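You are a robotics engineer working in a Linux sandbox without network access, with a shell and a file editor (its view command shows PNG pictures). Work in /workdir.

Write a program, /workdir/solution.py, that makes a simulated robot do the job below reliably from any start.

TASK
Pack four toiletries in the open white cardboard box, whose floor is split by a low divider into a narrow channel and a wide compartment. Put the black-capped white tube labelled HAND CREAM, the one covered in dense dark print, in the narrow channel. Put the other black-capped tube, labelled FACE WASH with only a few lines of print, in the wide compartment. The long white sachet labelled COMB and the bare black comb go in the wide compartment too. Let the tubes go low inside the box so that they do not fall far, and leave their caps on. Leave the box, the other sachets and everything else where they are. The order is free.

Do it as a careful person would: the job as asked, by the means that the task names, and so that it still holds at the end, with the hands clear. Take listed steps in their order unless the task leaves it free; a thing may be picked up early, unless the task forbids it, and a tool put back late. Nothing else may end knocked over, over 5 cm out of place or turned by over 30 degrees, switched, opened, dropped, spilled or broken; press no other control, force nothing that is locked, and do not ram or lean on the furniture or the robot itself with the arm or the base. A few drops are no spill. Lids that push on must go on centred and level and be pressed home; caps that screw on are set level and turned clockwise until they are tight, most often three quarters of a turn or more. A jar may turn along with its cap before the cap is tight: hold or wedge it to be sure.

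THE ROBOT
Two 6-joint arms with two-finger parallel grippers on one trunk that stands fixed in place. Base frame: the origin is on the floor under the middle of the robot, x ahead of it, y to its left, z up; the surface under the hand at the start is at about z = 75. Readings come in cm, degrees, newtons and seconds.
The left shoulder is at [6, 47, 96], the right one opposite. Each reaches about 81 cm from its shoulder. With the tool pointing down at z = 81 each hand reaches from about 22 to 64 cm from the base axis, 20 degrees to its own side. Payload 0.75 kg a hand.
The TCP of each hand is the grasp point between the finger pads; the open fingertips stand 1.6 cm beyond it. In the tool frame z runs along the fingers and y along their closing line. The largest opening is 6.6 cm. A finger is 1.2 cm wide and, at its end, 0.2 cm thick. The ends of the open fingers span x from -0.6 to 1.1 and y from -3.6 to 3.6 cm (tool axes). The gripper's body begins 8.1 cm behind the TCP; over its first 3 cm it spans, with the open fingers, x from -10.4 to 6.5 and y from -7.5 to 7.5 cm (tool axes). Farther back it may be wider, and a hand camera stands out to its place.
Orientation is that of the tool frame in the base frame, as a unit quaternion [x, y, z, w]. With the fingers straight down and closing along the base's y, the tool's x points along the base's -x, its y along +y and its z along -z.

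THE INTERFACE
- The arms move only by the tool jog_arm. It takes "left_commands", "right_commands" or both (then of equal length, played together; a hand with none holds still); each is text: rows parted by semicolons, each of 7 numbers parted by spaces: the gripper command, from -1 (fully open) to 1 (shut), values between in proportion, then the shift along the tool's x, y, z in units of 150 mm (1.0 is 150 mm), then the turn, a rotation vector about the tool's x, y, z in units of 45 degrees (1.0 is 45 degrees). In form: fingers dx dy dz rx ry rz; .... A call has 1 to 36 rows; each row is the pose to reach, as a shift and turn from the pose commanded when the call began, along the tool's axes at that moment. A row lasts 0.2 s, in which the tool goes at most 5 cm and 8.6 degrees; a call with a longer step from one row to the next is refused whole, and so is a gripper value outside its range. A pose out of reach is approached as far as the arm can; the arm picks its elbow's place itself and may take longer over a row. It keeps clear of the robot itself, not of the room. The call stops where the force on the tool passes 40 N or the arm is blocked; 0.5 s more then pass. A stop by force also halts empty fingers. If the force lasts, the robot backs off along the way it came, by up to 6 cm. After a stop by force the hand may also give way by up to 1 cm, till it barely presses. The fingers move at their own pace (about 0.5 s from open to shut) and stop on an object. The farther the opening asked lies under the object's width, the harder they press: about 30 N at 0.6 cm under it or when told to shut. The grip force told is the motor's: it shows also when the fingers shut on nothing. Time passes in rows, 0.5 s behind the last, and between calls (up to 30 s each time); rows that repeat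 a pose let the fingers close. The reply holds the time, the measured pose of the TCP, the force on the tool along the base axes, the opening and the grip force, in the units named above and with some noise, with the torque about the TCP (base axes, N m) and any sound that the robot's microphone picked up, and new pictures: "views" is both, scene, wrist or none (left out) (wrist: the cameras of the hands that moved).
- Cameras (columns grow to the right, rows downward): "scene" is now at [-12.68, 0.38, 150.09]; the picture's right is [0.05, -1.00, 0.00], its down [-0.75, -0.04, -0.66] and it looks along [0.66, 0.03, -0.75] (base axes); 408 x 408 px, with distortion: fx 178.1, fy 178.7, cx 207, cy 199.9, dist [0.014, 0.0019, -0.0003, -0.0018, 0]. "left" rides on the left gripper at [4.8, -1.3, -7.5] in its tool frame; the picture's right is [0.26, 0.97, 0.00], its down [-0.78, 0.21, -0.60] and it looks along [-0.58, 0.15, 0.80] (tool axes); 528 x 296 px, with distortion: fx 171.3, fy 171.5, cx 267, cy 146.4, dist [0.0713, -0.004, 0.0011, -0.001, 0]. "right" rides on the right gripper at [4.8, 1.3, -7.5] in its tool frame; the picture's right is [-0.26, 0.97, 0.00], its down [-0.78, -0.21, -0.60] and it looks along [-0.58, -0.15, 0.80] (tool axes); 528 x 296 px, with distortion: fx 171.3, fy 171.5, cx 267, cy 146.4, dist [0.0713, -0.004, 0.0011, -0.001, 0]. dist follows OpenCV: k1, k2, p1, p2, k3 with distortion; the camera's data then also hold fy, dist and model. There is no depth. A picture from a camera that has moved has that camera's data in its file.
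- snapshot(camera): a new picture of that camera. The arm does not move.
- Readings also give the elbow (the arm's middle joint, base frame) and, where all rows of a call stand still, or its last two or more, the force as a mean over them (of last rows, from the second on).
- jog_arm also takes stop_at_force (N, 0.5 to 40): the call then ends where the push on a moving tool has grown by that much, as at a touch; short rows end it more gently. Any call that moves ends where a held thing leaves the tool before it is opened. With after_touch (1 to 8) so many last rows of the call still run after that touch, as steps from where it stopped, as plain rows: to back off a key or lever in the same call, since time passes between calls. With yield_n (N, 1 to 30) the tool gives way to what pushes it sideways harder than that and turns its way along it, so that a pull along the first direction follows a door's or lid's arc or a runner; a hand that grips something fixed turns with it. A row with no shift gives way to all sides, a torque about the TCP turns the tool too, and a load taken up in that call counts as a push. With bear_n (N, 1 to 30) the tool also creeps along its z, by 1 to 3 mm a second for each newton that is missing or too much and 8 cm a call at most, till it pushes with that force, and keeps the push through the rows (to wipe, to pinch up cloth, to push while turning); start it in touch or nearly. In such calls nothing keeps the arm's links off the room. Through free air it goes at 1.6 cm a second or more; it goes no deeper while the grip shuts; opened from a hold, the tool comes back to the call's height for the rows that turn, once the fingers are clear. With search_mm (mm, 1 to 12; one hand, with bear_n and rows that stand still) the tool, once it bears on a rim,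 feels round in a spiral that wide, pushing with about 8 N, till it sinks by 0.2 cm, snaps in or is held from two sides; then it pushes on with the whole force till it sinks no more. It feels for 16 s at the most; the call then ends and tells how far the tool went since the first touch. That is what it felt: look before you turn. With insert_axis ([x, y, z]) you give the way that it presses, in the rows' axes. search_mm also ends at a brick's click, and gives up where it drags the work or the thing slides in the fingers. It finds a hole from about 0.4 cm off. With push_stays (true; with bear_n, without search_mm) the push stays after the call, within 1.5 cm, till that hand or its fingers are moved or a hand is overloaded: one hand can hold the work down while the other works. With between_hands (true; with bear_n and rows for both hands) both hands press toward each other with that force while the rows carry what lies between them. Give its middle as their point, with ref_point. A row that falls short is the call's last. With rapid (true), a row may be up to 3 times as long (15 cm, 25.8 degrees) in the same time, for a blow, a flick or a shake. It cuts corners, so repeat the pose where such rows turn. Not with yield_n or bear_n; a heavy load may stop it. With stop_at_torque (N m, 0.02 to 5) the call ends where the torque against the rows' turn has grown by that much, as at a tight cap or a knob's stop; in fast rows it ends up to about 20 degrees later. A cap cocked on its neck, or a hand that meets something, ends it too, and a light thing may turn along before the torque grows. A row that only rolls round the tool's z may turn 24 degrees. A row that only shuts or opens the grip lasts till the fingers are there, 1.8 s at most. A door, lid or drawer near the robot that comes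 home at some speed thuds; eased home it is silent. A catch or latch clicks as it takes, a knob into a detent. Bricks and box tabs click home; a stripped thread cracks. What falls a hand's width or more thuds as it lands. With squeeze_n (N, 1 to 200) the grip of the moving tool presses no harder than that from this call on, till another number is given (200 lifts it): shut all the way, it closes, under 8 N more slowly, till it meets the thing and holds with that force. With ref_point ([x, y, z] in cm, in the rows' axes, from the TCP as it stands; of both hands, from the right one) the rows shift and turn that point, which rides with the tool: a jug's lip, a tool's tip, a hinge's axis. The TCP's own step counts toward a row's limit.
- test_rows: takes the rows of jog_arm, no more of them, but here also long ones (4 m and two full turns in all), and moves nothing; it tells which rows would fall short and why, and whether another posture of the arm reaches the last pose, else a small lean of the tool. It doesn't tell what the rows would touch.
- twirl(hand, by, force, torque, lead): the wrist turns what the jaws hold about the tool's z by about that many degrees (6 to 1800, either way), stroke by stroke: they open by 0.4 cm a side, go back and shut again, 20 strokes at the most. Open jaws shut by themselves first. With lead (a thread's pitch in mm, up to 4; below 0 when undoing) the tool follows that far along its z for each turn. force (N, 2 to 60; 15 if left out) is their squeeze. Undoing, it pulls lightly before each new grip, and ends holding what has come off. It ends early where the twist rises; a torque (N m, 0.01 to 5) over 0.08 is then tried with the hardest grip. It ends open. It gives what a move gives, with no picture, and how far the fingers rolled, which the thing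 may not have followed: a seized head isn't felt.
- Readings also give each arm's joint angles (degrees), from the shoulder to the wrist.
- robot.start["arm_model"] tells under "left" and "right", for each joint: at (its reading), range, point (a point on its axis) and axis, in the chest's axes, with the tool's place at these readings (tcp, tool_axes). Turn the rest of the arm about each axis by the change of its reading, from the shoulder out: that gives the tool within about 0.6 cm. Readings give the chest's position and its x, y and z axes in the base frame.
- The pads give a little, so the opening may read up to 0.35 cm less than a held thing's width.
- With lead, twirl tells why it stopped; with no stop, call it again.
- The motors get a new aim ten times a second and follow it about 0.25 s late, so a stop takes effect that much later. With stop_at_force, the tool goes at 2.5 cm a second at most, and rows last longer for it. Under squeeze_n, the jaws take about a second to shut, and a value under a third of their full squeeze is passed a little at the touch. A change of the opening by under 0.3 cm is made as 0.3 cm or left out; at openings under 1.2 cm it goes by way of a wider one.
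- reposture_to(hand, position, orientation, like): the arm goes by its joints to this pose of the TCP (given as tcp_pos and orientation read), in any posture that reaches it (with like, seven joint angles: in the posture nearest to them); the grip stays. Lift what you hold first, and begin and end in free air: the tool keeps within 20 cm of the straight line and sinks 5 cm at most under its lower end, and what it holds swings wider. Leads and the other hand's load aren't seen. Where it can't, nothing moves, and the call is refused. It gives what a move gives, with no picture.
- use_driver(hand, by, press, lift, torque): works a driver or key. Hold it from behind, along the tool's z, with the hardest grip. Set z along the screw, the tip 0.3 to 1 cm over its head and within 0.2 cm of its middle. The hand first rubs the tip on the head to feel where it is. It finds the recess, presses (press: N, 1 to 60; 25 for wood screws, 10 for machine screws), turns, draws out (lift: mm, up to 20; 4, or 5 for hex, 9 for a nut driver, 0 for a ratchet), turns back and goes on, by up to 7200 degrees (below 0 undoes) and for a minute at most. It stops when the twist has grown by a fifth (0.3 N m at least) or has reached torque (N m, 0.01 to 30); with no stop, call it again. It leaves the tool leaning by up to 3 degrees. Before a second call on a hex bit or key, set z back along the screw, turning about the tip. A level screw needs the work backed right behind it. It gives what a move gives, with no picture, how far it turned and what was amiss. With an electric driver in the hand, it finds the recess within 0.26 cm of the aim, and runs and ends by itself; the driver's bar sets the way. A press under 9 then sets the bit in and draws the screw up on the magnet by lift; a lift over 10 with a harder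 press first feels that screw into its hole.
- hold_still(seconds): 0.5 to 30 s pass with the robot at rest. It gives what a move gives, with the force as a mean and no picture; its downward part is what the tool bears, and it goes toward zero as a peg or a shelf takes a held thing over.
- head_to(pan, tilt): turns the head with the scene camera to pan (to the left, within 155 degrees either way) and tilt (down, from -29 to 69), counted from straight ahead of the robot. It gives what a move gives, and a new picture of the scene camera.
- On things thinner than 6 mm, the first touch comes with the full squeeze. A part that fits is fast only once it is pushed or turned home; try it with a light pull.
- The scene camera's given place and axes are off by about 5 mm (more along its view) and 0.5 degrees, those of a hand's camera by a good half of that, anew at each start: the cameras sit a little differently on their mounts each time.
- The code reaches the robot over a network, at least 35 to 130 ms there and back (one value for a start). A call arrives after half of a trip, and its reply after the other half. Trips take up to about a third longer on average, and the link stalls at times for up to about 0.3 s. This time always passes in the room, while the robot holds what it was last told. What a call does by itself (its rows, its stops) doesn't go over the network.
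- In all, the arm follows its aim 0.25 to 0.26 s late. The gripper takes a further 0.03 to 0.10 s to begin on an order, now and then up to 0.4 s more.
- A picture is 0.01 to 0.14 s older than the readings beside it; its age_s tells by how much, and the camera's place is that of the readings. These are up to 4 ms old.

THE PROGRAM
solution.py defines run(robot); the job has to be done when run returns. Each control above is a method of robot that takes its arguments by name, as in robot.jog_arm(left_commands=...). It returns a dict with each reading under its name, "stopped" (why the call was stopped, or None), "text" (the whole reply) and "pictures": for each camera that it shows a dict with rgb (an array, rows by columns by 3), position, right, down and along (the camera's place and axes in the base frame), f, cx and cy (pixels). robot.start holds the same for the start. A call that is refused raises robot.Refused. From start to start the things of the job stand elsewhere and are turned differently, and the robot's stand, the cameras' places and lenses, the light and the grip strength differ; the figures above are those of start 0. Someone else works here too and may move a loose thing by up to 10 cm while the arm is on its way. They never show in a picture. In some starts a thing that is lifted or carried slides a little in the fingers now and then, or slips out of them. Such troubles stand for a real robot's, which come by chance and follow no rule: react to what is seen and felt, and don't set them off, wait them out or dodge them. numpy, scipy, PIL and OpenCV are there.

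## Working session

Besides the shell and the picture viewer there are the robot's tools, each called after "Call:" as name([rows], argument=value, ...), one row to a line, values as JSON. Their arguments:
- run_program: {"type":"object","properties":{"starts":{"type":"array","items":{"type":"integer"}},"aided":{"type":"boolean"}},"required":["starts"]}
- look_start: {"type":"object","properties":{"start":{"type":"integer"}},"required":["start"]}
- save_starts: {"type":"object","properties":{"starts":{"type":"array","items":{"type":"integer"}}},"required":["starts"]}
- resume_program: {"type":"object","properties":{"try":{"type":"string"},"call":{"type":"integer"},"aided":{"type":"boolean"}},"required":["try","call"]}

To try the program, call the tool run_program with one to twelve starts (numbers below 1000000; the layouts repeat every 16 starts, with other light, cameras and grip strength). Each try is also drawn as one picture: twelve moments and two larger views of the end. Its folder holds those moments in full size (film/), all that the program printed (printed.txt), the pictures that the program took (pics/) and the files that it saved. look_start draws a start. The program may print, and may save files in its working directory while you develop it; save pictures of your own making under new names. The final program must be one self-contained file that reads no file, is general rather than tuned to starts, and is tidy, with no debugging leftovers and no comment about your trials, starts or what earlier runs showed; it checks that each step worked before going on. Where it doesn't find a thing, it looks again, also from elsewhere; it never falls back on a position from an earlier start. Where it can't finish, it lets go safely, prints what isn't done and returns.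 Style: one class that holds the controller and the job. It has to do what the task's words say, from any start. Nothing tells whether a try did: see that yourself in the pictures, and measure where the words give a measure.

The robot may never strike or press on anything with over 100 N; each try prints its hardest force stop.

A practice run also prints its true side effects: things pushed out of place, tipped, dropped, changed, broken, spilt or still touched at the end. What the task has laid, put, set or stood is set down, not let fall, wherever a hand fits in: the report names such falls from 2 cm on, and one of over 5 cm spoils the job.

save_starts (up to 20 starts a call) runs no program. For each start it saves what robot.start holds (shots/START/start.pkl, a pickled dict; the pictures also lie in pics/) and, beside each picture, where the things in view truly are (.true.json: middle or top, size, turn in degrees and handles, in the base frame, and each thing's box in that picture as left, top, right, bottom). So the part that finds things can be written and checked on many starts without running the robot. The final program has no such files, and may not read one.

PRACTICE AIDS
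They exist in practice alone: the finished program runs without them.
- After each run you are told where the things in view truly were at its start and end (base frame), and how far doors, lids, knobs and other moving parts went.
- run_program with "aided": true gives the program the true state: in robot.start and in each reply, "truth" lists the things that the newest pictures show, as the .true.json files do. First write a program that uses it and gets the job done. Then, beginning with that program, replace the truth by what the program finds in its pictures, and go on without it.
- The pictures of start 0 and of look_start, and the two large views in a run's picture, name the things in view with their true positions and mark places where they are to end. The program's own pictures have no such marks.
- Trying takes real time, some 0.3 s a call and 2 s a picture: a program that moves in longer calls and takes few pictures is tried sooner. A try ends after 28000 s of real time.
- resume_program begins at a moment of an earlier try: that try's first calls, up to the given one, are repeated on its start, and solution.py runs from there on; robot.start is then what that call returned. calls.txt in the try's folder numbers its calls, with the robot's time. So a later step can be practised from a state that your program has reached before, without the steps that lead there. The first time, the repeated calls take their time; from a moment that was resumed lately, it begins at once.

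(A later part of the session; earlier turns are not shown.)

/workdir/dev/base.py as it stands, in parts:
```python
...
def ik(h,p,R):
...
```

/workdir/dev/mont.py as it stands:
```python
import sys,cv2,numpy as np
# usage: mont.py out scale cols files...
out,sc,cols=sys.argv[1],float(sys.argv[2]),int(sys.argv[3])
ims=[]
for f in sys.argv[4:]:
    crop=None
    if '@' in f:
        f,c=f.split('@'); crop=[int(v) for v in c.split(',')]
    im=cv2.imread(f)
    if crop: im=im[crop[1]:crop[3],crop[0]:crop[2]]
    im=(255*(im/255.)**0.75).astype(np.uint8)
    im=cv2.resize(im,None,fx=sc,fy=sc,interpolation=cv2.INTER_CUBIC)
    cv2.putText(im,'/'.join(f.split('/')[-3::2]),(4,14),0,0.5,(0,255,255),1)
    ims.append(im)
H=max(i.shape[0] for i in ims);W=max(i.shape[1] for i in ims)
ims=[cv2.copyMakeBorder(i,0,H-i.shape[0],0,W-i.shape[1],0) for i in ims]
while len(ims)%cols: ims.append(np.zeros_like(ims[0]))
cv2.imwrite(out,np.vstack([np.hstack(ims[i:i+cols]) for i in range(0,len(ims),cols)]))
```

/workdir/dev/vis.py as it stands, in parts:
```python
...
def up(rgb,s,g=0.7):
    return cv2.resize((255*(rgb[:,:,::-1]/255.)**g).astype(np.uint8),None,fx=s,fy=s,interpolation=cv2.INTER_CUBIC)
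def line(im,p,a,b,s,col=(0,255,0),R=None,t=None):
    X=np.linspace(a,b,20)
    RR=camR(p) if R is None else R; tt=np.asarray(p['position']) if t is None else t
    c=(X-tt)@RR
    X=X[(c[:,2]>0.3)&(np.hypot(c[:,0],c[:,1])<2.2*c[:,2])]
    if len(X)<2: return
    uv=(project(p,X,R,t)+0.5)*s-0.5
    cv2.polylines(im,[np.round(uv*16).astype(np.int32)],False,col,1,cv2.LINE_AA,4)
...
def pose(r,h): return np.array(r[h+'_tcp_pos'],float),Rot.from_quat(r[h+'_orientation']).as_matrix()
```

Call:
run_program(starts=[0,4,7,9], aided=true)

```text
start 0: the program ran to its end; ended at 52 s after 31 calls; force stops 0; side effects: none; picture: runs/005_start0/film.png
truly, at the start (base frame, cm): hand cream tube middle [27.0, 20.0, 75.9], turned -90.0 degrees; narrow box compartment top [56.7, 14.9, 75.3], turned -93.0 degrees; face wash tube middle [37.0, 9.1, 75.9], turned -92.0 degrees; wide box compartment top [56.1, 1.8, 75.3], turned -93.0 degrees; comb sachet middle [32.0, -2.0, 75.5], turned 0.0 degrees; comb middle [36.9, -24.6, 75.2], turned -7.0 degrees; tube cap middle [21.8, 20.0, 76.3], turned -90.0 degrees; tube cap middle [42.2, 8.9, 76.3], turned -92.0 degrees; white box middle [56.2, 5.0, 82.5], turned -93.0 degrees
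truly, at the end (base frame, cm): hand cream tube middle [27.0, 20.0, 75.9], turned -90.0 degrees; face wash tube middle [37.0, 9.1, 75.9], turned -92.0 degrees; comb sachet middle [32.0, -2.0, 75.5], turned 0.0 degrees; comb middle [36.9, -24.6, 75.2], turned -7.0 degrees; white box middle [56.2, 5.0, 82.5], turned -93.0 degrees; bluish dental kit sachet middle [82.2, 3.8, 78.9], turned -38.0 degrees; thick USB cable middle [67.0, 26.6, 75.9]; tube cap middle [21.8, 20.0, 76.3], turned -90.0 degrees; face towel pack middle [89.5, -2.7, 78.3], turned -1.0 degrees; plain dental kit sachet middle [88.2, 13.4, 77.3], turned -66.0 degrees; battery charger cord middle [77.1, 30.2, 76.1]; long crested dental kit sachet middle [89.5, 19.7, 78.0], turned -60.0 degrees
 goal [54.25 15.   96.  ] err [-0.31  0.1   0.02] rot [-0.5  0.6  0.1] F [-12.0, 13.5, -2.2] q [45.4, 32.4, 0.0, 71.5, -42.0, 61.4, 56.1] gap 3.01 None 
left goal [55.25 14.   92.  ] err [-0.1   0.2   0.09] rot [-0.3 -0.   0.3] F [-14.9, 15.9, -1.4] q [45.5, 42.2, 0.0, 60.7, -40.4, 68.3, 52.0] gap 3.01 None 
left goal [55.25 14.   89.  ] err [-0.03 -0.12  0.47] rot [ 0.3 -0.   0.1] F [2.8, -4.6, 3.8] q [44.7, 42.2, 0.0, 65.2, -39.4, 61.4, 56.0] gap 3.01 None 
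left goal [53.25 12.   94.  ] err [-0.17 -0.17 -1.64] rot [ 1.4  1.2 -0.4] F [14.6, -15.8, -2.4] q [44.7, 34.2, 0.0, 72.3, -30.4, 52.9, 58.0] gap 3.01 None 
left goal [54.25  7.   94.  ] err [-0.34  0.21 -0.16] rot [0.5 0.6 0.3] F [-11.0, 9.6, -0.5] q [44.7, 34.2, 0.0, 71.6, -24.6, 40.6, 38.8] gap 3.01 None 
left goal [55.25  6.   89.  ] err [-0.34 -0.06 -0.03] rot [ 0.3  0.4 -0.1] F [-13.0, 13.2, 1.5] q [44.6, 41.3, 0.0, 67.8, -24.1, 38.6, 39.0] gap 3.01 None 
left goal [51.25  9.   99.  ] err [ 0.26 -0.08 -1.76] rot [0.7 1.2 0.1] F [13.6, -12.1, 0.0] q [45.1, 26.6, 0.0, 77.6, -23.5, 42.6, 37.8] gap 3.01 None 
left goal [ 27.  45. 105.] err [ 0.22 -0.14 -0.07] rot [-0.5  0.1  0.1] F [9.4, -2.4, 3.8] q [5.4, -27.6, 0.0, 118.5, 0.5, 89.2, 5.4] gap 3.01 None 
right goal [ 32.9 -27.6 100. ] err [-0.37 -0.35  0.02] rot [ 0.3  0.5 -0.6] F [-11.0, -7.2, -2.8] q [25.3, -12.1, 0.0, 117.2, 18.9, 65.2, -63.6] gap 6.61 None 
right goal [ 36.82 -25.28  94.08] err [-0.37 -0.2   0.18] rot [ 0.3  0.5 -0.3] F [-11.3, -7.5, -1.1] q [26.2, 0.3, 0.0, 115.4, 20.9, 55.1, -67.1] gap 6.61 None 
right goal [ 36.52 -27.66  83.66] err [0.29 0.5  0.85] rot [ 0.9 -0.5  0.2] F [3.6, 2.1, 6.9] q [23.2, 10.4, 0.0, 124.7, 30.0, 37.7, -82.8] gap 6.61 None 
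right goal [ 36.73 -25.96  78.96] err [-0.06  0.22  0.68] rot [ 0.7  0.1 -0.1] F [-5.7, -3.4, 4.7] q [25.5, 18.8, 0.0, 124.9, 36.4, 30.1, -88.1] gap 6.61 None 
right goal [ 32.9 -27.6 100. ] err [-0.22 -0.01 -0.82] rot [ 0.1  1.3 -0.2] F [-0.6, -0.6, -9.9] q [25.6, -10.4, 0.0, 117.1, 19.2, 64.7, -64.0] gap 6.61 None 
right goal [42.25 -9.   99.  ] err [-0.15 -0.13  0.22] rot [0.5 0.2 0.1] F [-9.6, -16.2, -4.0] q [53.1, 14.6, 0.0, 90.7, -24.8, 46.7, 45.8] gap 3.01 None 
right goal [50.25 -3.   97.  ] err [-0.45 -0.09  0.25] rot [-0.2  0.6 -0. ] F [-13.1, -16.1, -1.3] q [50.7, 29.9, 0.0, 74.6, -29.4, 38.0, 42.9] gap 3.01 None 
right goal [55.25 -1.   94.  ] err [-0.39  0.1   0.24] rot [-0.   0.3 -0.1] F [-18.5, -20.7, -2.8] q [48.0, 42.2, 0.0, 58.8, -25.4, 39.5, 37.1] gap 3.01 None

start 4: the program ran to its end; ended at 50 s after 31 calls; force stops 0; side effects: none; picture: runs/005_start4/film.png
truly, at the start (base frame, cm): hand cream tube middle [27.0, 25.0, 75.9], turned -90.0 degrees; narrow box compartment top [56.7, 19.9, 75.3], turned -93.0 degrees; face wash tube middle [37.0, 14.1, 75.9], turned -92.0 degrees; comb sachet middle [32.0, 3.0, 75.5], turned 0.0 degrees; comb middle [31.6, -20.7, 75.2], turned 69.0 degrees; tube cap middle [21.8, 25.0, 76.3], turned -90.0 degrees; tube cap middle [42.2, 13.9, 76.3], turned -92.0 degrees; white box middle [56.3, 10.0, 82.5], turned -93.0 degrees
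truly, at the end (base frame, cm): hand cream tube middle [27.0, 25.0, 75.9], turned -90.0 degrees; face wash tube middle [37.0, 14.1, 75.9], turned -92.0 degrees; comb sachet middle [32.0, 3.0, 75.5], turned 0.0 degrees; comb middle [31.6, -20.7, 75.2], turned 69.0 degrees; white box middle [56.3, 10.0, 82.5], turned -93.0 degrees; tube cap middle [42.2, 13.9, 76.3], turned -92.0 degrees; bluish dental kit sachet middle [82.2, 8.8, 78.9], turned -38.0 degrees; tube cap middle [21.8, 25.0, 76.3], turned -90.0 degrees; thick USB cable middle [67.0, 31.6, 75.9]; face towel pack middle [89.5, 2.3, 78.3], turned -1.0 degrees; long USB cable middle [89.6, 2.8, 77.3]; plain dental kit sachet middle [88.2, 18.4, 77.3], turned -66.0 degrees; battery charger cord middle [77.1, 35.2, 76.1]; long crested dental kit sachet middle [89.5, 24.7, 78.0], turned -60.0 degrees; battery pack middle [96.8, 10.7, 78.2], turned -80.0 degrees
9 None 
left goal [54.25 20.   96.  ] err [-0.24  0.25  0.08] rot [-0.3  0.1 -0.1] F [-12.1, 13.2, -0.8] q [41.0, 25.4, 0.0, 83.2, -43.8, 54.9, 56.3] gap 2.99 None 
left goal [55.25 19.   92.  ] err [-0.12  0.16  0.21] rot [-0.1  0.   0. ] F [-15.0, 15.2, -1.0] q [41.5, 34.7, 0.0, 74.1, -42.0, 61.4, 52.8] gap 2.99 None 
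left goal [55.25 19.   89.  ] err [ 0.02 -0.26  0.6 ] rot [-0.4 -0.5  0.2] F [1.7, -1.9, 5.6] q [40.7, 35.2, 0.0, 77.9, -41.5, 54.1, 57.5] gap 2.99 None 
left goal [53.25 17.   94.  ] err [-0.07 -0.11 -1.5 ] rot [1.3 1.2 0.2] F [15.0, -14.9, -1.7] q [40.2, 27.7, 0.0, 83.2, -30.7, 47.1, 56.7] gap 2.99 None 
left goal [54.25 12.   94.  ] err [-0.22  0.42 -0.42] rot [0.6 0.5 0.7] F [-10.1, 10.0, -1.8] q [40.2, 27.7, 0.0, 83.4, -24.3, 34.1, 36.6] gap 2.99 None 
left goal [55.25 11.   89.  ] err [-0.32  0.18 -0.15] rot [0.2 0.3 0.1] F [-14.4, 12.0, 1.3] q [40.2, 34.4, 0.0, 80.6, -24.0, 31.3, 36.9] gap 2.99 None 
left goal [51.25 14.   99.  ] err [ 0.2   0.06 -1.45] rot [1.  1.2 0.3] F [14.2, -12.7, -2.1] q [40.6, 19.8, 0.0, 87.7, -21.8, 38.0, 33.8] gap 2.99 None 
left goal [ 27.  45. 105.] err [ 0.52 -0.28 -0.23] rot [-0.3  0.1 -0.2] F [12.6, -1.8, 5.7] q [5.7, -27.0, 0.0, 118.3, 0.4, 88.9, 5.4] gap 2.99 None 
right goal [ 27.6 -23.7 100. ] err [-0.48 -0.64  0.25] rot [ 0.7  0.1 -0.4] F [-5.2, -9.7, -3.9] q [59.3, -11.3, 0.0, 115.9, -20.3, 72.6, 86.4] gap 6.6 None 
right goal [ 30.96 -20.45  94.08] err [-0.31 -0.41  0.32] rot [0.3 0.2 0.1] F [-7.3, -9.2, -1.1] q [57.2, 1.4, 0.0, 113.5, -21.8, 62.4, 87.9] gap 6.6 None 
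right goal [ 28.73 -19.6   83.66] err [0.03 0.05 0.85] rot [ 1.  -0.4 -0.4] F [2.1, 2.6, 5.8] q [61.2, 12.2, 0.0, 121.7, -27.9, 45.9, 102.3] gap 6.6 None 
right goal [ 30.32 -20.21  78.96] err [0.04 0.39 0.89] rot [ 0.7 -0.3 -0. ] F [-1.9, -0.6, 4.4] q [58.6, 19.9, 0.0, 121.8, -32.5, 38.4, 105.6] gap 6.6 None 
right goal [ 27.6 -23.7 100. ] err [-0.03 -0.03 -0.51] rot [-0.6  0.3 -0.3] F [0.5, -0.5, -8.2] q [59.4, -8.8, 0.0, 114.8, -20.7, 72.4, 86.6] gap 6.6 None 
right goal [42.25 -4.   99.  ] err [-0.34 -0.2   0.56] rot [ 0.3  0.5 -0.5] F [-10.0, -13.5, -2.8] q [57.0, 22.2, 0.0, 78.4, -25.1, 53.3, 47.9] gap 2.99 None 
right goal [50.25  2.   97.  ] err [-0.24 -0.3   0.23] rot [-0.2  0.6 -0.1] F [-12.8, -17.7, -1.5] q [53.8, 38.6, 0.0, 59.5, -28.4, 45.0, 42.6] gap 2.99 None 
right goal [55.25  4.   94.  ] err [-0.28  0.05  0.18] rot [ 0.4  0.4 -0.2] F [-19.6, -24.8, -2.6] q [51.2, 54.2, 0.0, 36.5, -23.7, 50.1, 35.4] gap 2.99 None

start 7: the program ran to its end; ended at 52 s after 31 calls; force stops 0; side effects: none; picture: runs/005_start7/film.png
truly, at the start (base frame, cm): hand cream tube middle [27.0, 20.0, 75.9], turned -90.0 degrees; face wash tube middle [37.0, 9.1, 75.9], turned -92.0 degrees; comb sachet middle [32.0, -2.0, 75.5], turned 0.0 degrees; comb middle [37.0, -18.7, 75.2], turned 59.0 degrees; tube cap middle [21.8, 20.0, 76.3], turned -90.0 degrees; tube cap middle [42.2, 8.9, 76.3], turned -92.0 degrees; white box middle [56.2, 5.0, 82.5], turned -93.0 degrees
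truly, at the end (base frame, cm): hand cream tube middle [27.0, 20.0, 75.9], turned -90.0 degrees; face wash tube middle [37.0, 9.1, 75.9], turned -92.0 degrees; comb sachet middle [32.0, -2.0, 75.5], turned 0.0 degrees; comb middle [37.0, -18.7, 75.2], turned 59.0 degrees; white box middle [56.2, 5.0, 82.5], turned -93.0 degrees; bluish dental kit sachet middle [82.2, 3.8, 78.9], turned -38.0 degrees; thick USB cable middle [67.0, 26.6, 75.9]; tube cap middle [21.8, 20.0, 76.3], turned -90.0 degrees; face towel pack middle [89.5, -2.7, 78.3], turned -1.0 degrees; plain dental kit sachet middle [88.2, 13.4, 77.3], turned -66.0 degrees; battery charger cord middle [77.1, 30.2, 76.1]; long crested dental kit sachet middle [89.5, 19.7, 78.0], turned -60.0 degrees
ne 
left goal [54.25 15.   96.  ] err [-0.16  0.21  0.03] rot [-0.7  0.9  0.2] F [-15.4, 16.2, -2.9] q [45.1, 32.5, 0.0, 71.1, -41.5, 61.5, 55.6] gap 3.01 None 
left goal [55.25 14.   92.  ] err [-0.12  0.26  0.16] rot [-0.4  0.4  0.1] F [-17.1, 19.0, -2.4] q [45.3, 42.0, 0.0, 60.8, -40.0, 68.3, 51.5] gap 3.01 None 
left goal [55.25 14.   89.  ] err [-0.22 -0.28  0.17] rot [-0.4  0.3 -0.2] F [7.5, -8.5, 3.7] q [44.8, 42.0, 0.0, 66.0, -39.0, 60.5, 56.2] gap 3.01 None 
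left goal [53.25 12.   94.  ] err [-0.17 -0.13 -1.87] rot [ 1.4  1.4 -0. ] F [16.3, -17.8, -1.2] q [44.6, 34.4, 0.0, 72.2, -30.4, 53.0, 58.4] gap 3.01 None 
left goal [54.25  7.   94.  ] err [-0.24  0.2  -0.3 ] rot [0.3 0.6 0.7] F [-13.6, 14.2, -1.7] q [44.6, 34.4, 0.0, 71.5, -24.7, 40.3, 39.4] gap 3.01 None 
left goal [55.25  6.   89.  ] err [-0.52  0.01  0.07] rot [-0.1  0.7 -0.2] F [-16.0, 14.9, 1.7] q [44.5, 40.7, 0.0, 68.6, -23.6, 38.1, 38.8] gap 3.01 None 
left goal [51.25  9.   99.  ] err [ 0.23 -0.15 -1.45] rot [0.6 1.6 0.5] F [15.9, -15.1, -0.2] q [45.2, 26.7, 0.0, 76.6, -22.9, 43.7, 37.6] gap 3.01 None 
left goal [ 27.  45. 105.] err [ 0.32 -0.23 -0.32] rot [-0.9  0.1 -0.2] F [12.4, -2.6, 5.6] q [5.2, -27.4, 0.0, 118.8, 0.9, 88.7, 4.9] gap 3.01 None 
right goal [ 33.  -21.7 100. ] err [-0.25 -0.26  0.15] rot [ 0.7  0.1 -0.1] F [-8.2, -13.1, -5.1] q [53.5, 0.1, 0.0, 103.4, -20.1, 74.9, 89.7] gap 6.59 None 
right goal [ 36.41 -18.35  94.08] err [-0.49 -0.19  0.16] rot [0.3 0.6 0. ] F [-9.2, -11.8, -2.2] q [52.8, 12.1, 0.0, 99.4, -20.9, 67.7, 91.5] gap 6.59 None 
right goal [ 34.36 -17.11  83.66] err [0.21 0.4  0.94] rot [ 1.  -0.1 -0.3] F [2.3, 3.0, 5.4] q [55.9, 21.7, 0.0, 105.7, -24.6, 53.2, 102.3] gap 6.59 None 
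right goal [ 35.83 -18.    78.96] err [0.1  0.69 1.01] rot [ 1.  -0.1 -0. ] F [1.7, 3.1, 4.9] q [53.9, 27.8, 0.0, 106.5, -27.4, 46.3, 104.3] gap 6.59 None 
right goal [ 33.  -21.7 100. ] err [-0.11 -0.1  -1.06] rot [-0.9  1.1 -0.1] F [0.2, 0.3, -9.9] q [53.6, 2.3, 0.0, 103.1, -20.2, 75.0, 89.7] gap 6.59 None 
right goal [42.25 -9.   99.  ] err [-0.39 -0.35  0.42] rot [-0.1  0.3 -0.5] F [-11.2, -12.9, -3.4] q [53.4, 14.3, 0.0, 90.7, -25.2, 48.0, 46.3] gap 3.01 None 
right goal [50.25 -3.   97.  ] err [-0.4  -0.19  0.25] rot [ 0.1  0.5 -0.2] F [-13.4, -15.9, -1.4] q [50.5, 29.6, 0.0, 75.2, -29.5, 37.3, 43.3] gap 3.01 None 
right goal [55.25 -1.   94.  ] err [-0.42 -0.05  0.28] rot [0.4 0.3 0.2] F [-17.9, -20.2, -2.5] q [47.8, 41.6, 0.0, 60.0, -25.3, 38.5, 37.0] gap 3.01 None

start 9: the program ran to its end; ended at 56 s after 31 calls; force stops 0; side effects: none; picture: runs/005_start9/film.png
truly, at the start (base frame, cm): hand cream tube middle [27.0, 15.0, 75.9], turned -90.0 degrees; face wash tube middle [37.0, 4.1, 75.9], turned -92.0 degrees; wide box compartment top [56.1, -3.2, 75.3], turned -93.0 degrees; comb sachet middle [32.0, -7.0, 75.5], turned 0.0 degrees; comb middle [39.1, -29.4, 75.2], turned 29.0 degrees; tube cap middle [21.8, 15.0, 76.3], turned -90.0 degrees; tube cap middle [42.2, 3.9, 76.3], turned -92.0 degrees; white box middle [56.2, 0.0, 82.5], turned -93.0 degrees
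truly, at the end (base frame, cm): hand cream tube middle [27.0, 15.0, 75.9], turned -90.0 degrees; face wash tube middle [37.0, 4.1, 75.9], turned -92.0 degrees; comb sachet middle [32.0, -7.0, 75.5], turned 0.0 degrees; comb middle [39.1, -29.4, 75.2], turned 29.0 degrees; white box middle [56.2, 0.0, 82.5], turned -93.0 degrees; bluish dental kit sachet middle [82.2, -1.2, 78.9], turned -38.0 degrees; thick USB cable middle [67.0, 21.6, 75.9]; face towel pack middle [89.5, -7.7, 78.3], turned -1.0 degrees; battery charger middle [79.3, 16.9, 76.5], turned 178.0 degrees; long USB cable middle [89.6, -7.2, 77.3]; plain dental kit sachet middle [88.2, 8.4, 77.3], turned -66.0 degrees; tube cap middle [21.8, 15.0, 76.3], turned -90.0 degrees; battery charger cord middle [77.1, 25.2, 76.1]; long crested dental kit sachet middle [89.5, 14.7, 78.0], turned -60.0 degrees
.0 None 
left goal [54.25 10.   96.  ] err [-0.17  0.03  0.23] rot [-1.   0.4  0. ] F [-13.7, 18.1, -2.3] q [49.0, 40.9, 0.0, 56.0, -40.2, 68.6, 54.1] gap 3.0 None 
left goal [55.25  9.   92.  ] err [ 0.12 -0.03  0.33] rot [-0.5 -0.2  0.1] F [-17.4, 21.3, -2.9] q [49.0, 53.7, 0.0, 38.7, -38.9, 78.2, 47.8] gap 3.0 None 
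left goal [55.25  9.   89.  ] err [-0.15  0.06 -2.18] rot [1.8 1.5 0.2] F [21.2, -24.5, -4.7] q [48.2, 54.3, 0.0, 47.0, -37.3, 70.0, 53.3] gap 3.0 None 
left goal [53.25  7.   94.  ] err [ 0.09 -0.14 -1.95] rot [ 1.6  1.2 -0.1] F [17.1, -20.7, -0.9] q [48.3, 43.1, 0.0, 56.8, -29.5, 60.5, 57.9] gap 3.0 None 
left goal [54.25  2.   94.  ] err [-0.18  0.22 -0.67] rot [0.6 1.  0.4] F [-9.9, 10.4, -2.4] q [48.3, 43.1, 0.0, 56.4, -24.1, 48.0, 39.7] gap 3.0 None 
left goal [55.25  1.   89.  ] err [-0.27  0.02  0.33] rot [0.  0.2 0.3] F [-15.6, 16.7, 0.5] q [48.1, 49.6, 0.0, 51.5, -23.3, 47.0, 39.4] gap 3.0 None 
left goal [51.25  4.   99.  ] err [ 0.22 -0.04 -1.74] rot [0.8 1.1 0.4] F [15.0, -15.9, -0.1] q [49.1, 34.3, 0.0, 64.5, -24.3, 49.1, 40.0] gap 3.0 None 
left goal [ 27.  45. 105.] err [ 0.43 -0.13 -0.33] rot [-0.8 -0.2  0. ] F [10.8, -1.3, 4.0] q [4.9, -27.4, 0.0, 118.8, 0.8, 88.4, 4.8] gap 3.0 None 
right goal [ 35.1 -32.4 100. ] err [-0.12 -0.26  0.16] rot [ 0.1 -0.3 -0.5] F [-12.3, -3.1, -5.6] q [14.5, -3.6, 0.0, 107.8, 19.6, 81.0, -108.2] gap 6.59 None 
right goal [ 39.43 -30.    94.08] err [-0.3  -0.26  0.25] rot [ 0.2  0.1 -0.2] F [-12.5, -5.2, -0.6] q [16.4, 8.6, 0.0, 104.3, 20.6, 72.7, -109.6] gap 6.59 None 
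right goal [ 40.59 -32.09  83.66] err [0.29 0.08 0.61] rot [ 0.4 -0.6  0.3] F [2.4, 1.3, 5.6] q [13.2, 20.1, 0.0, 109.5, 23.1, 57.7, -120.0] gap 6.59 None 
right goal [ 39.76 -30.6   78.96] err [0.39 0.13 0.71] rot [ 0.4 -0.6 -0. ] F [2.8, -0.5, 6.5] q [15.6, 25.7, 0.0, 111.7, 26.1, 49.9, -121.8] gap 6.59 None 
right goal [ 35.1 -32.4 100. ] err [-0.23  0.05 -0.87] rot [0.  1.4 0.1] F [1.3, 1.8, -8.3] q [14.9, -1.9, 0.0, 108.1, 20.0, 80.8, -108.6] gap 6.59 None 
right goal [ 42.25 -14.    99.  ] err [-0.16 -0.2   0.28] rot [ 0.6 -0.1  0.1] F [-9.6, -12.1, -3.8] q [48.6, 7.4, 0.0, 100.9, -23.7, 42.2, 42.0] gap 3.0 None 
right goal [50.25 -8.   97.  ] err [-0.54 -0.27  0.12] rot [ 0.   0.3 -0.2] F [-11.4, -11.1, 0.7] q [46.6, 22.3, 0.0, 87.5, -30.0, 31.1, 42.2] gap 3.0 None 
right goal [55.25 -6.   94.  ] err [-0.3   0.03  0.19] rot [ 0.2 -0.   0.2] F [-14.5, -13.9, -0.7] q [44.1, 34.1, 0.0, 73.7, -25.9, 31.3, 36.3] gap 3.0 None
```

```bash
cd /workdir; P=runs/005_start0/pics; python3 dev/mont.py pics/m.png 0.92 4 $(ls $P/*left.png $P/*right.png | grep -v 000_); cat > dev/j1.py <<'EOF'
import sys; sys.path.insert(0,'dev')
from base import *
np.set_printoptions(precision=1,suppress=True,linewidth=200)
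for run in ('005_start0',):
  log=pickle.load(open(f'runs/{run}/log.pkl','rb'))
  prev={h:np.array(log[0][1][h+'_joint angles']) for h in ('left','right')}
  for e in log[1:]:
    if e[0]!='jog_arm': continue
    r=e[-1]
    for h in ('left','right'):
        if h+'_commands' not in e[1]: continue
        q=ik(h,*r['cmd'][h]); m=np.array(r[h+'_joint angles']); k=[0,1,3,4,5,6]
        print(h[0],'dq',(q-prev[h])[k],'err',(m-q)[k],r[h+'_force']); prev[h]=q
EOF
python3 dev/j1.py
```

```text
l dq [-44.1 -33.1  50.4   0.1 -18.1 -44.1] err [-0.6  0.2  0.5  0.5 -0.3 -0.6] [5.7, -1.5, 2.3]
r dq [-54.7 -42.1  51.6  -0.1 -10.3 -54.7] err [-0.8  0.1  0.3  0.9  0.1 -0.8] [10.6, 3.1, 7.1]
l dq [ 44.1  35.2  -5.4  -0.  -29.8  44.1] err [-0.1 -0.7  0.7  0.2  0.2 -0.1] [-5.8, 7.8, 0.3]
l dq [  4.5   5.5   9.7 -12.8 -20.4  14.1] err [-0.3 -0.7 -0.4  0.7  0.4 -0.6] [1.1, -1.0, 5.4]
l dq [-1.4  5.3 -0.3 -1.4 -5.1  0.5] err [ 0.  -0.8  0.1  0.6  0.2 -0.6] [-1.5, 1.1, 5.3]
l dq [  0.  -13.   -5.7   4.2  18.3  -5.7] err [-0.2  1.   0.6  0.2 -0.5  0. ] [0.2, 0.5, -8.1]
l dq [ 10.   15.8 -19.8 -17.8   1.1  19.3] err [-0.2 -0.8  0.5  0.5  0.1 -0.5] [-5.5, 11.6, 0.2]
l dq [ -1.3  10.9   3.  -11.1 -12.5  12. ] err [ 0.2 -0.7 -0.1  0.2  0.5 -0.2] [0.7, -3.1, 4.4]
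l dq [  4.9 -14.3  -0.9   7.6  14.8  -7.2] err [-0.   1.5  0.3 -0.3  0.1  0.1] [-0.5, 0.8, -8.1]
l dq [ -11.7    7.5   -7.9   51.6  -10.8 -129.9] err [ 0.2 -0.5  0.9 -0.1 -0.5 -0.1] [-9.4, 11.1, -0.3]
l dq [ 1.4  8.4 -1.5  2.2 -6.9 -2. ] err [-0.2 -0.5  0.3 -0.2  0.5 -0. ] [-6.5, 11.8, 3.3]
l dq [ 1.   6.9 -2.8  1.8 -4.1 -1.5] err [-0.3 -0.5  0.1 -0.3  0.7 -0. ] [-6.8, 11.3, 5.1]
l dq [ -2.4 -21.2  -6.5  -8.   26.8  10.1] err [ 0.2  1.5  0.9  0.2 -0.5 -0.5] [0.7, -1.2, -7.1]
l dq [ -4.   -6.   11.4 -43.4  -2.7 102.6] err [ 0.2 -0.7  0.7  0.3 -0.3 -0.3] [-8.6, 10.6, -3.8]
l dq [ -6.3   8.8 -11.3  -2.3  -3.3  -5.1] err [ 0.2 -0.7  0.9  0.4  0.   0.2] [-11.1, 9.0, -1.9]
l dq [  1.1  11.6 -10.1 -13.5   6.6  -0.4] err [-0.  -0.6  0.7  0.8 -0.1 -0.1] [-12.0, 13.5, -2.2]
l dq [  0.2   9.8 -10.9   2.2   7.1  -4.5] err [-0.1 -0.6  0.8  0.2 -0.3  0.3] [-14.9, 15.9, -1.4]
l dq [-1.  -0.6  6.2  1.  -8.2  4.9] err [ 0.1 -0.  -0.9  0.2  1.1 -0.5] [2.8, -4.6, 3.8]
l dq [-0.2 -9.9  6.6  9.2 -7.8  1.8] err [ 0.3  1.8 -0.4 -0.   0.4 -0.3] [14.6, -15.8, -2.4]
l dq [  0.2   2.1  -1.5   5.7 -12.8 -19.6] err [ 0.2 -0.2  0.4  0.1  0.9  0. ] [-11.0, 9.6, -0.5]
l dq [-0.2  7.  -3.6  0.4 -1.7  0.4] err [ 0.3 -0.1  0.2  0.2  0.6 -0.2] [-13.0, 13.2, 1.5]
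l dq [  1.1 -16.8  10.1   0.4   4.9  -1.3] err [-0.3  1.9 -0.2  0.4 -0.3 -0.1] [13.6, -12.1, 0.0]
l dq [-39.9 -52.8  40.9  23.9  46.5 -32.5] err [-0.   0.6 -0.2  0.5 -0.3 -0. ] [9.4, -2.4, 3.8]
r dq [ 20.4  16.9  -2.4  18.5 -24.5 -69. ] err [-0.5 -0.9  0.9  0.4  0.3 -0. ] [-11.0, -7.2, -2.8]
r dq [  0.7  12.2  -1.6   2.  -10.3  -3.4] err [-0.3 -0.7  0.6  0.4  0.4 -0.1] [-11.3, -7.5, -1.1]
r dq [ -3.6  10.2  10.8   9.2 -17.9 -16. ] err [ 0.3 -0.8 -0.8  0.3  0.9  0.2] [3.6, 2.1, 6.9]
r dq [ 2.6  8.6 -0.7  6.5 -7.6 -5.4] err [ 0.  -1.   0.1  0.2  0.9  0.4] [-5.7, -3.4, 4.7]
r dq [  0.3 -31.1  -8.5 -17.7  35.7  24.9] err [-0.2  0.8  0.8  0.7 -0.2 -0.4] [-0.6, -0.6, -9.9]
r dq [ 27.4  26.5 -26.1 -43.9 -17.9 109.7] err [-0.1 -0.7  0.5  0.6 -0.4 -0.3] [-9.6, -16.2, -4.0]
r dq [ -2.8  15.2 -15.8  -4.9 -10.1  -2.5] err [ 0.3 -0.6  0.2  0.9  1.  -0.7] [-13.1, -16.1, -1.3]
r dq [ -2.7  12.2 -15.8   4.5   1.9  -6.5] err [ 0.3 -0.5  0.2  0.3  0.6  0.1] [-18.5, -20.7, -2.8]
```

View /workdir/pics/m.png

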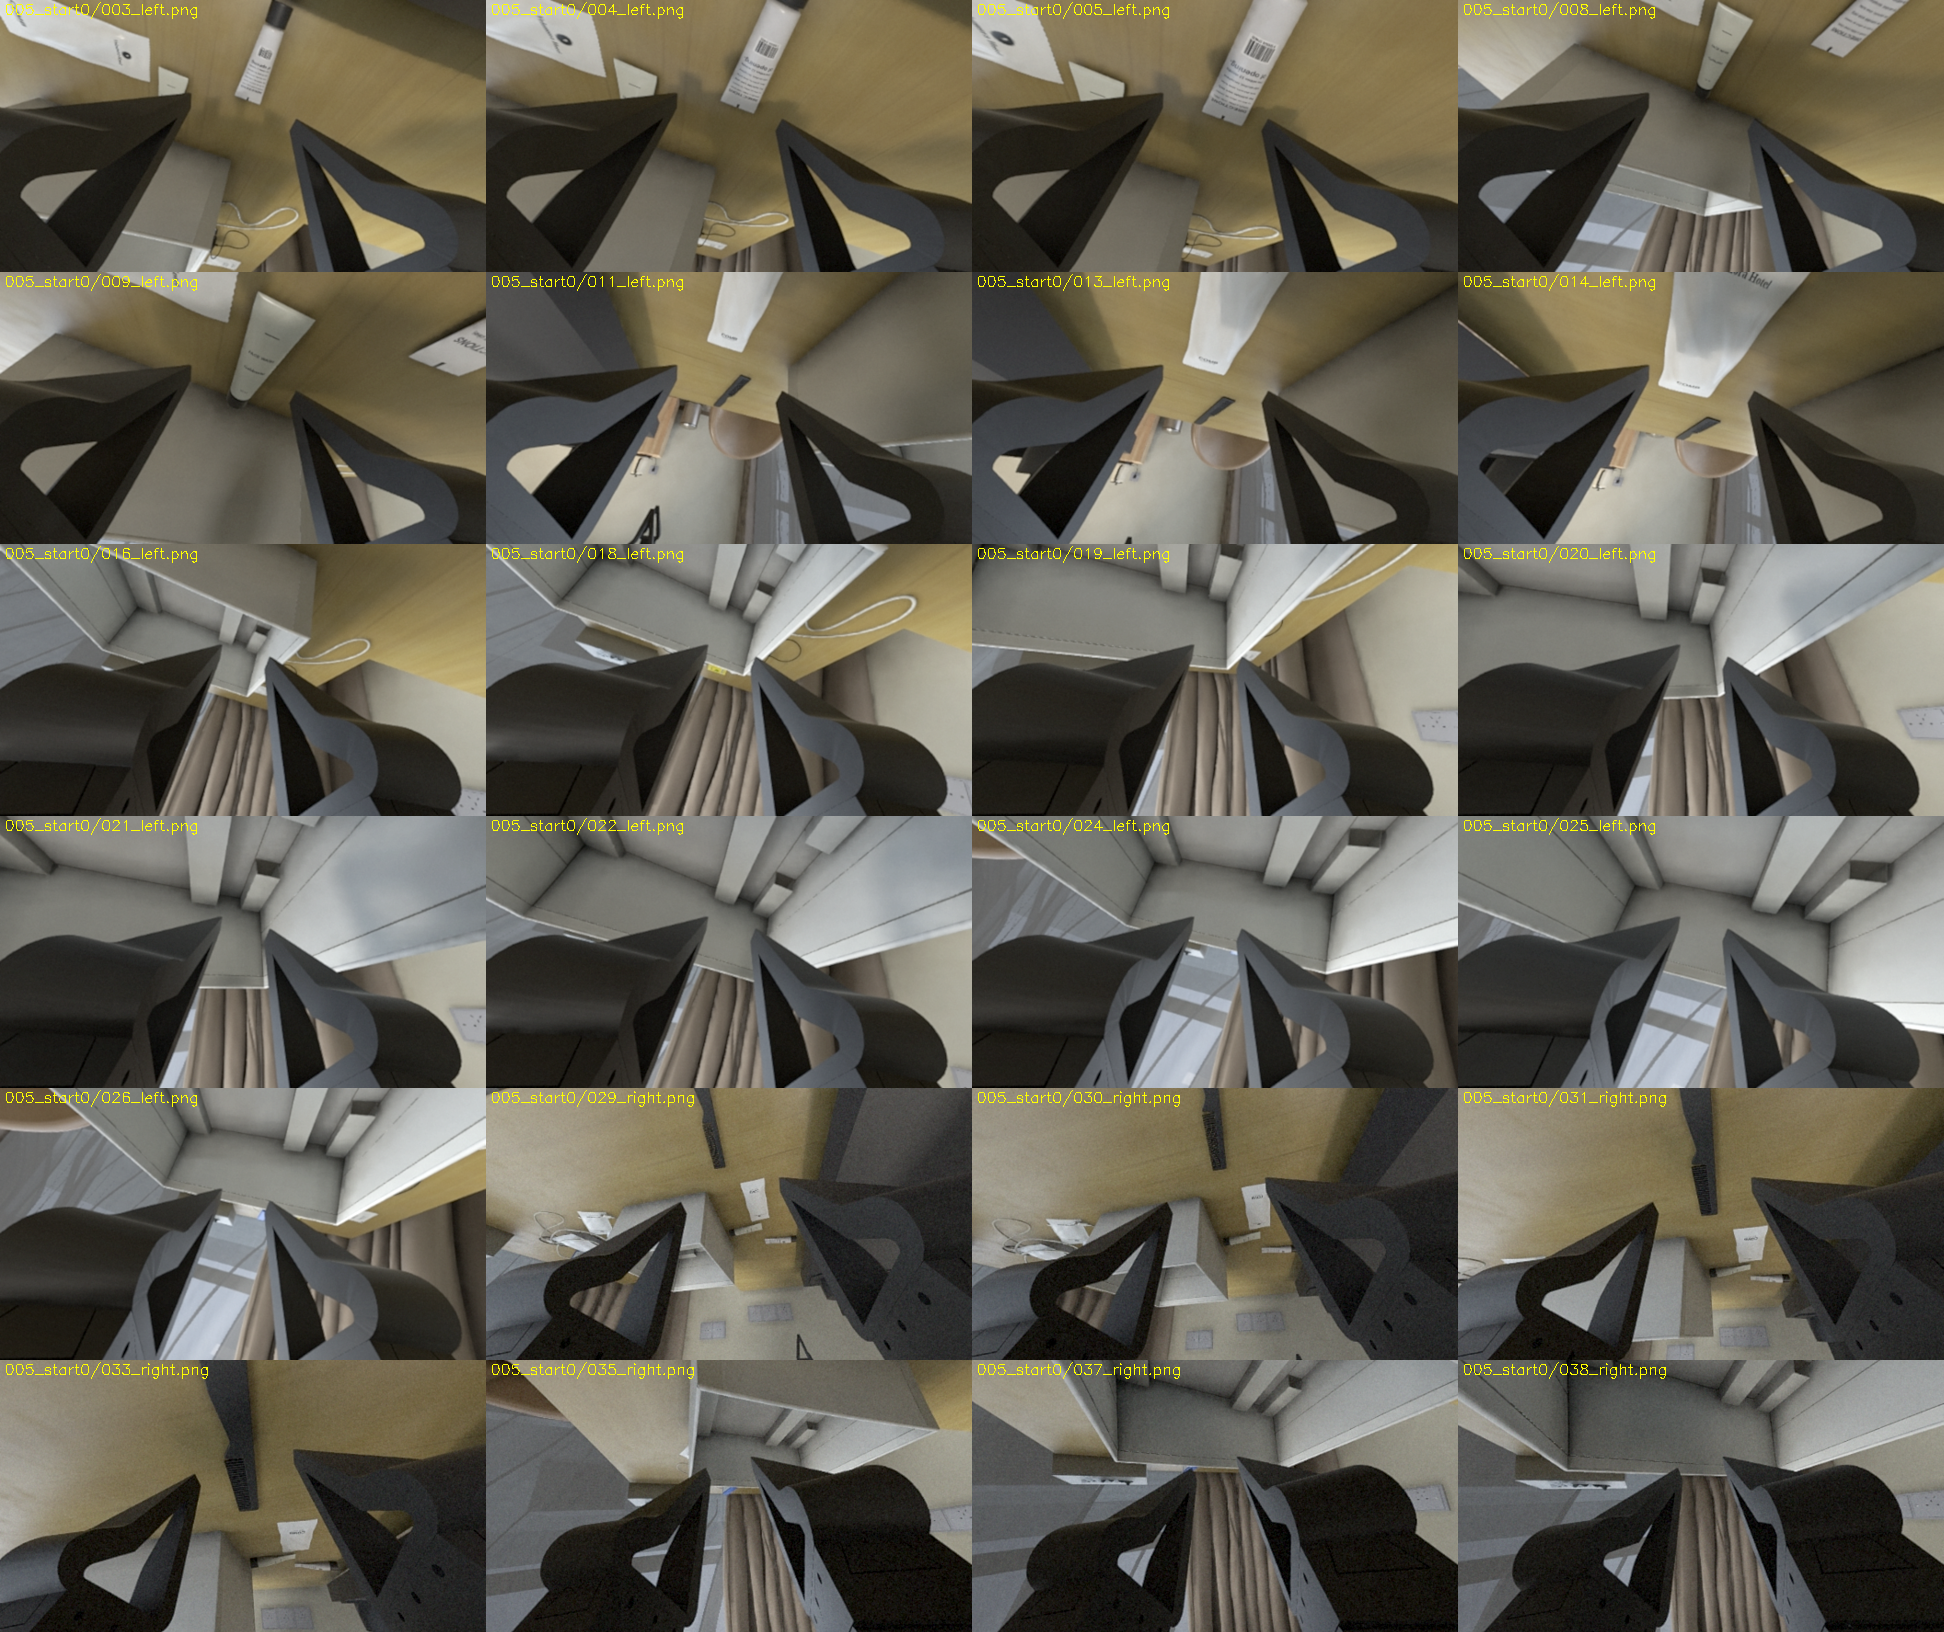

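```bash
cd /workdir; cat > dev/f1.py <<'EOF'
import sys; sys.path.insert(0,'dev')
from vis import *
ims=[]
for s in (0,4,8,11):
    r=pickle.load(open(f'shots/{s}/start.pkl','rb'))
    for h in ('left','right'):
        p=r['pictures'][h]; t,R=pose(r,h)
        print(s,h,(R.T@(p['position']-t)).round(2),(R.T@p['along']).round(3),p['f'],p['cx'],p['cy'],p['dist'],r[h+'_finger_gap'])
        im=up(p['rgb'],1.8,0.5); g=r[h+'_finger_gap']/2
        for sg in (-1,1):
            P=np.array([(-2.5,g+.7,-5.5),(-.35,g,1.6),(.85,g,1.6),(3.2,g+.7,-5),(3.2,g+2.8,-5),(.85,g+.2,1.6)])*[1,sg,1]@R.T+t
            for i in range(5): line(im,p,P[i],P[i+1],1.8)
        ims.append(im)
cv2.imwrite('pics/m.png',np.vstack([np.hstack(ims[i:i+2]) for i in (0,2,4,6)]))
EOF
python3 dev/f1.py
```

```text
0 left [ 4.87 -1.26 -7.44] [-0.577  0.153  0.802] 171.3 267.0 146.4 [ 0.0713 -0.004   0.0011 -0.001   0.    ] 6.61
0 right [ 5.02  1.35 -7.46] [-0.577 -0.152  0.802] 171.3 267.0 146.4 [ 0.0713 -0.004   0.0011 -0.001   0.    ] 6.61
4 left [ 4.86 -1.27 -7.45] [-0.576  0.153  0.803] 171.3 267.0 146.4 [ 0.0713 -0.004   0.0011 -0.001   0.    ] 6.6
4 right [ 5.02  1.32 -7.45] [-0.577 -0.153  0.803] 171.3 267.0 146.4 [ 0.0713 -0.004   0.0011 -0.001   0.    ] 6.6
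8 left [ 4.86 -1.27 -7.41] [-0.578  0.155  0.802] 171.3 267.0 146.4 [ 0.0713 -0.004   0.0011 -0.001   0.    ] 6.59
8 right [ 5.05  1.33 -7.43] [-0.577 -0.151  0.802] 171.3 267.0 146.4 [ 0.0713 -0.004   0.0011 -0.001   0.    ] 6.59
11 left [ 4.89 -1.27 -7.44] [-0.577  0.154  0.802] 171.3 267.0 146.4 [ 0.0713 -0.004   0.0011 -0.001   0.    ] 6.6
11 right [ 5.03  1.29 -7.43] [-0.577 -0.152  0.803] 171.3 267.0 146.4 [ 0.0713 -0.004   0.0011 -0.001   0.    ] 6.6
```

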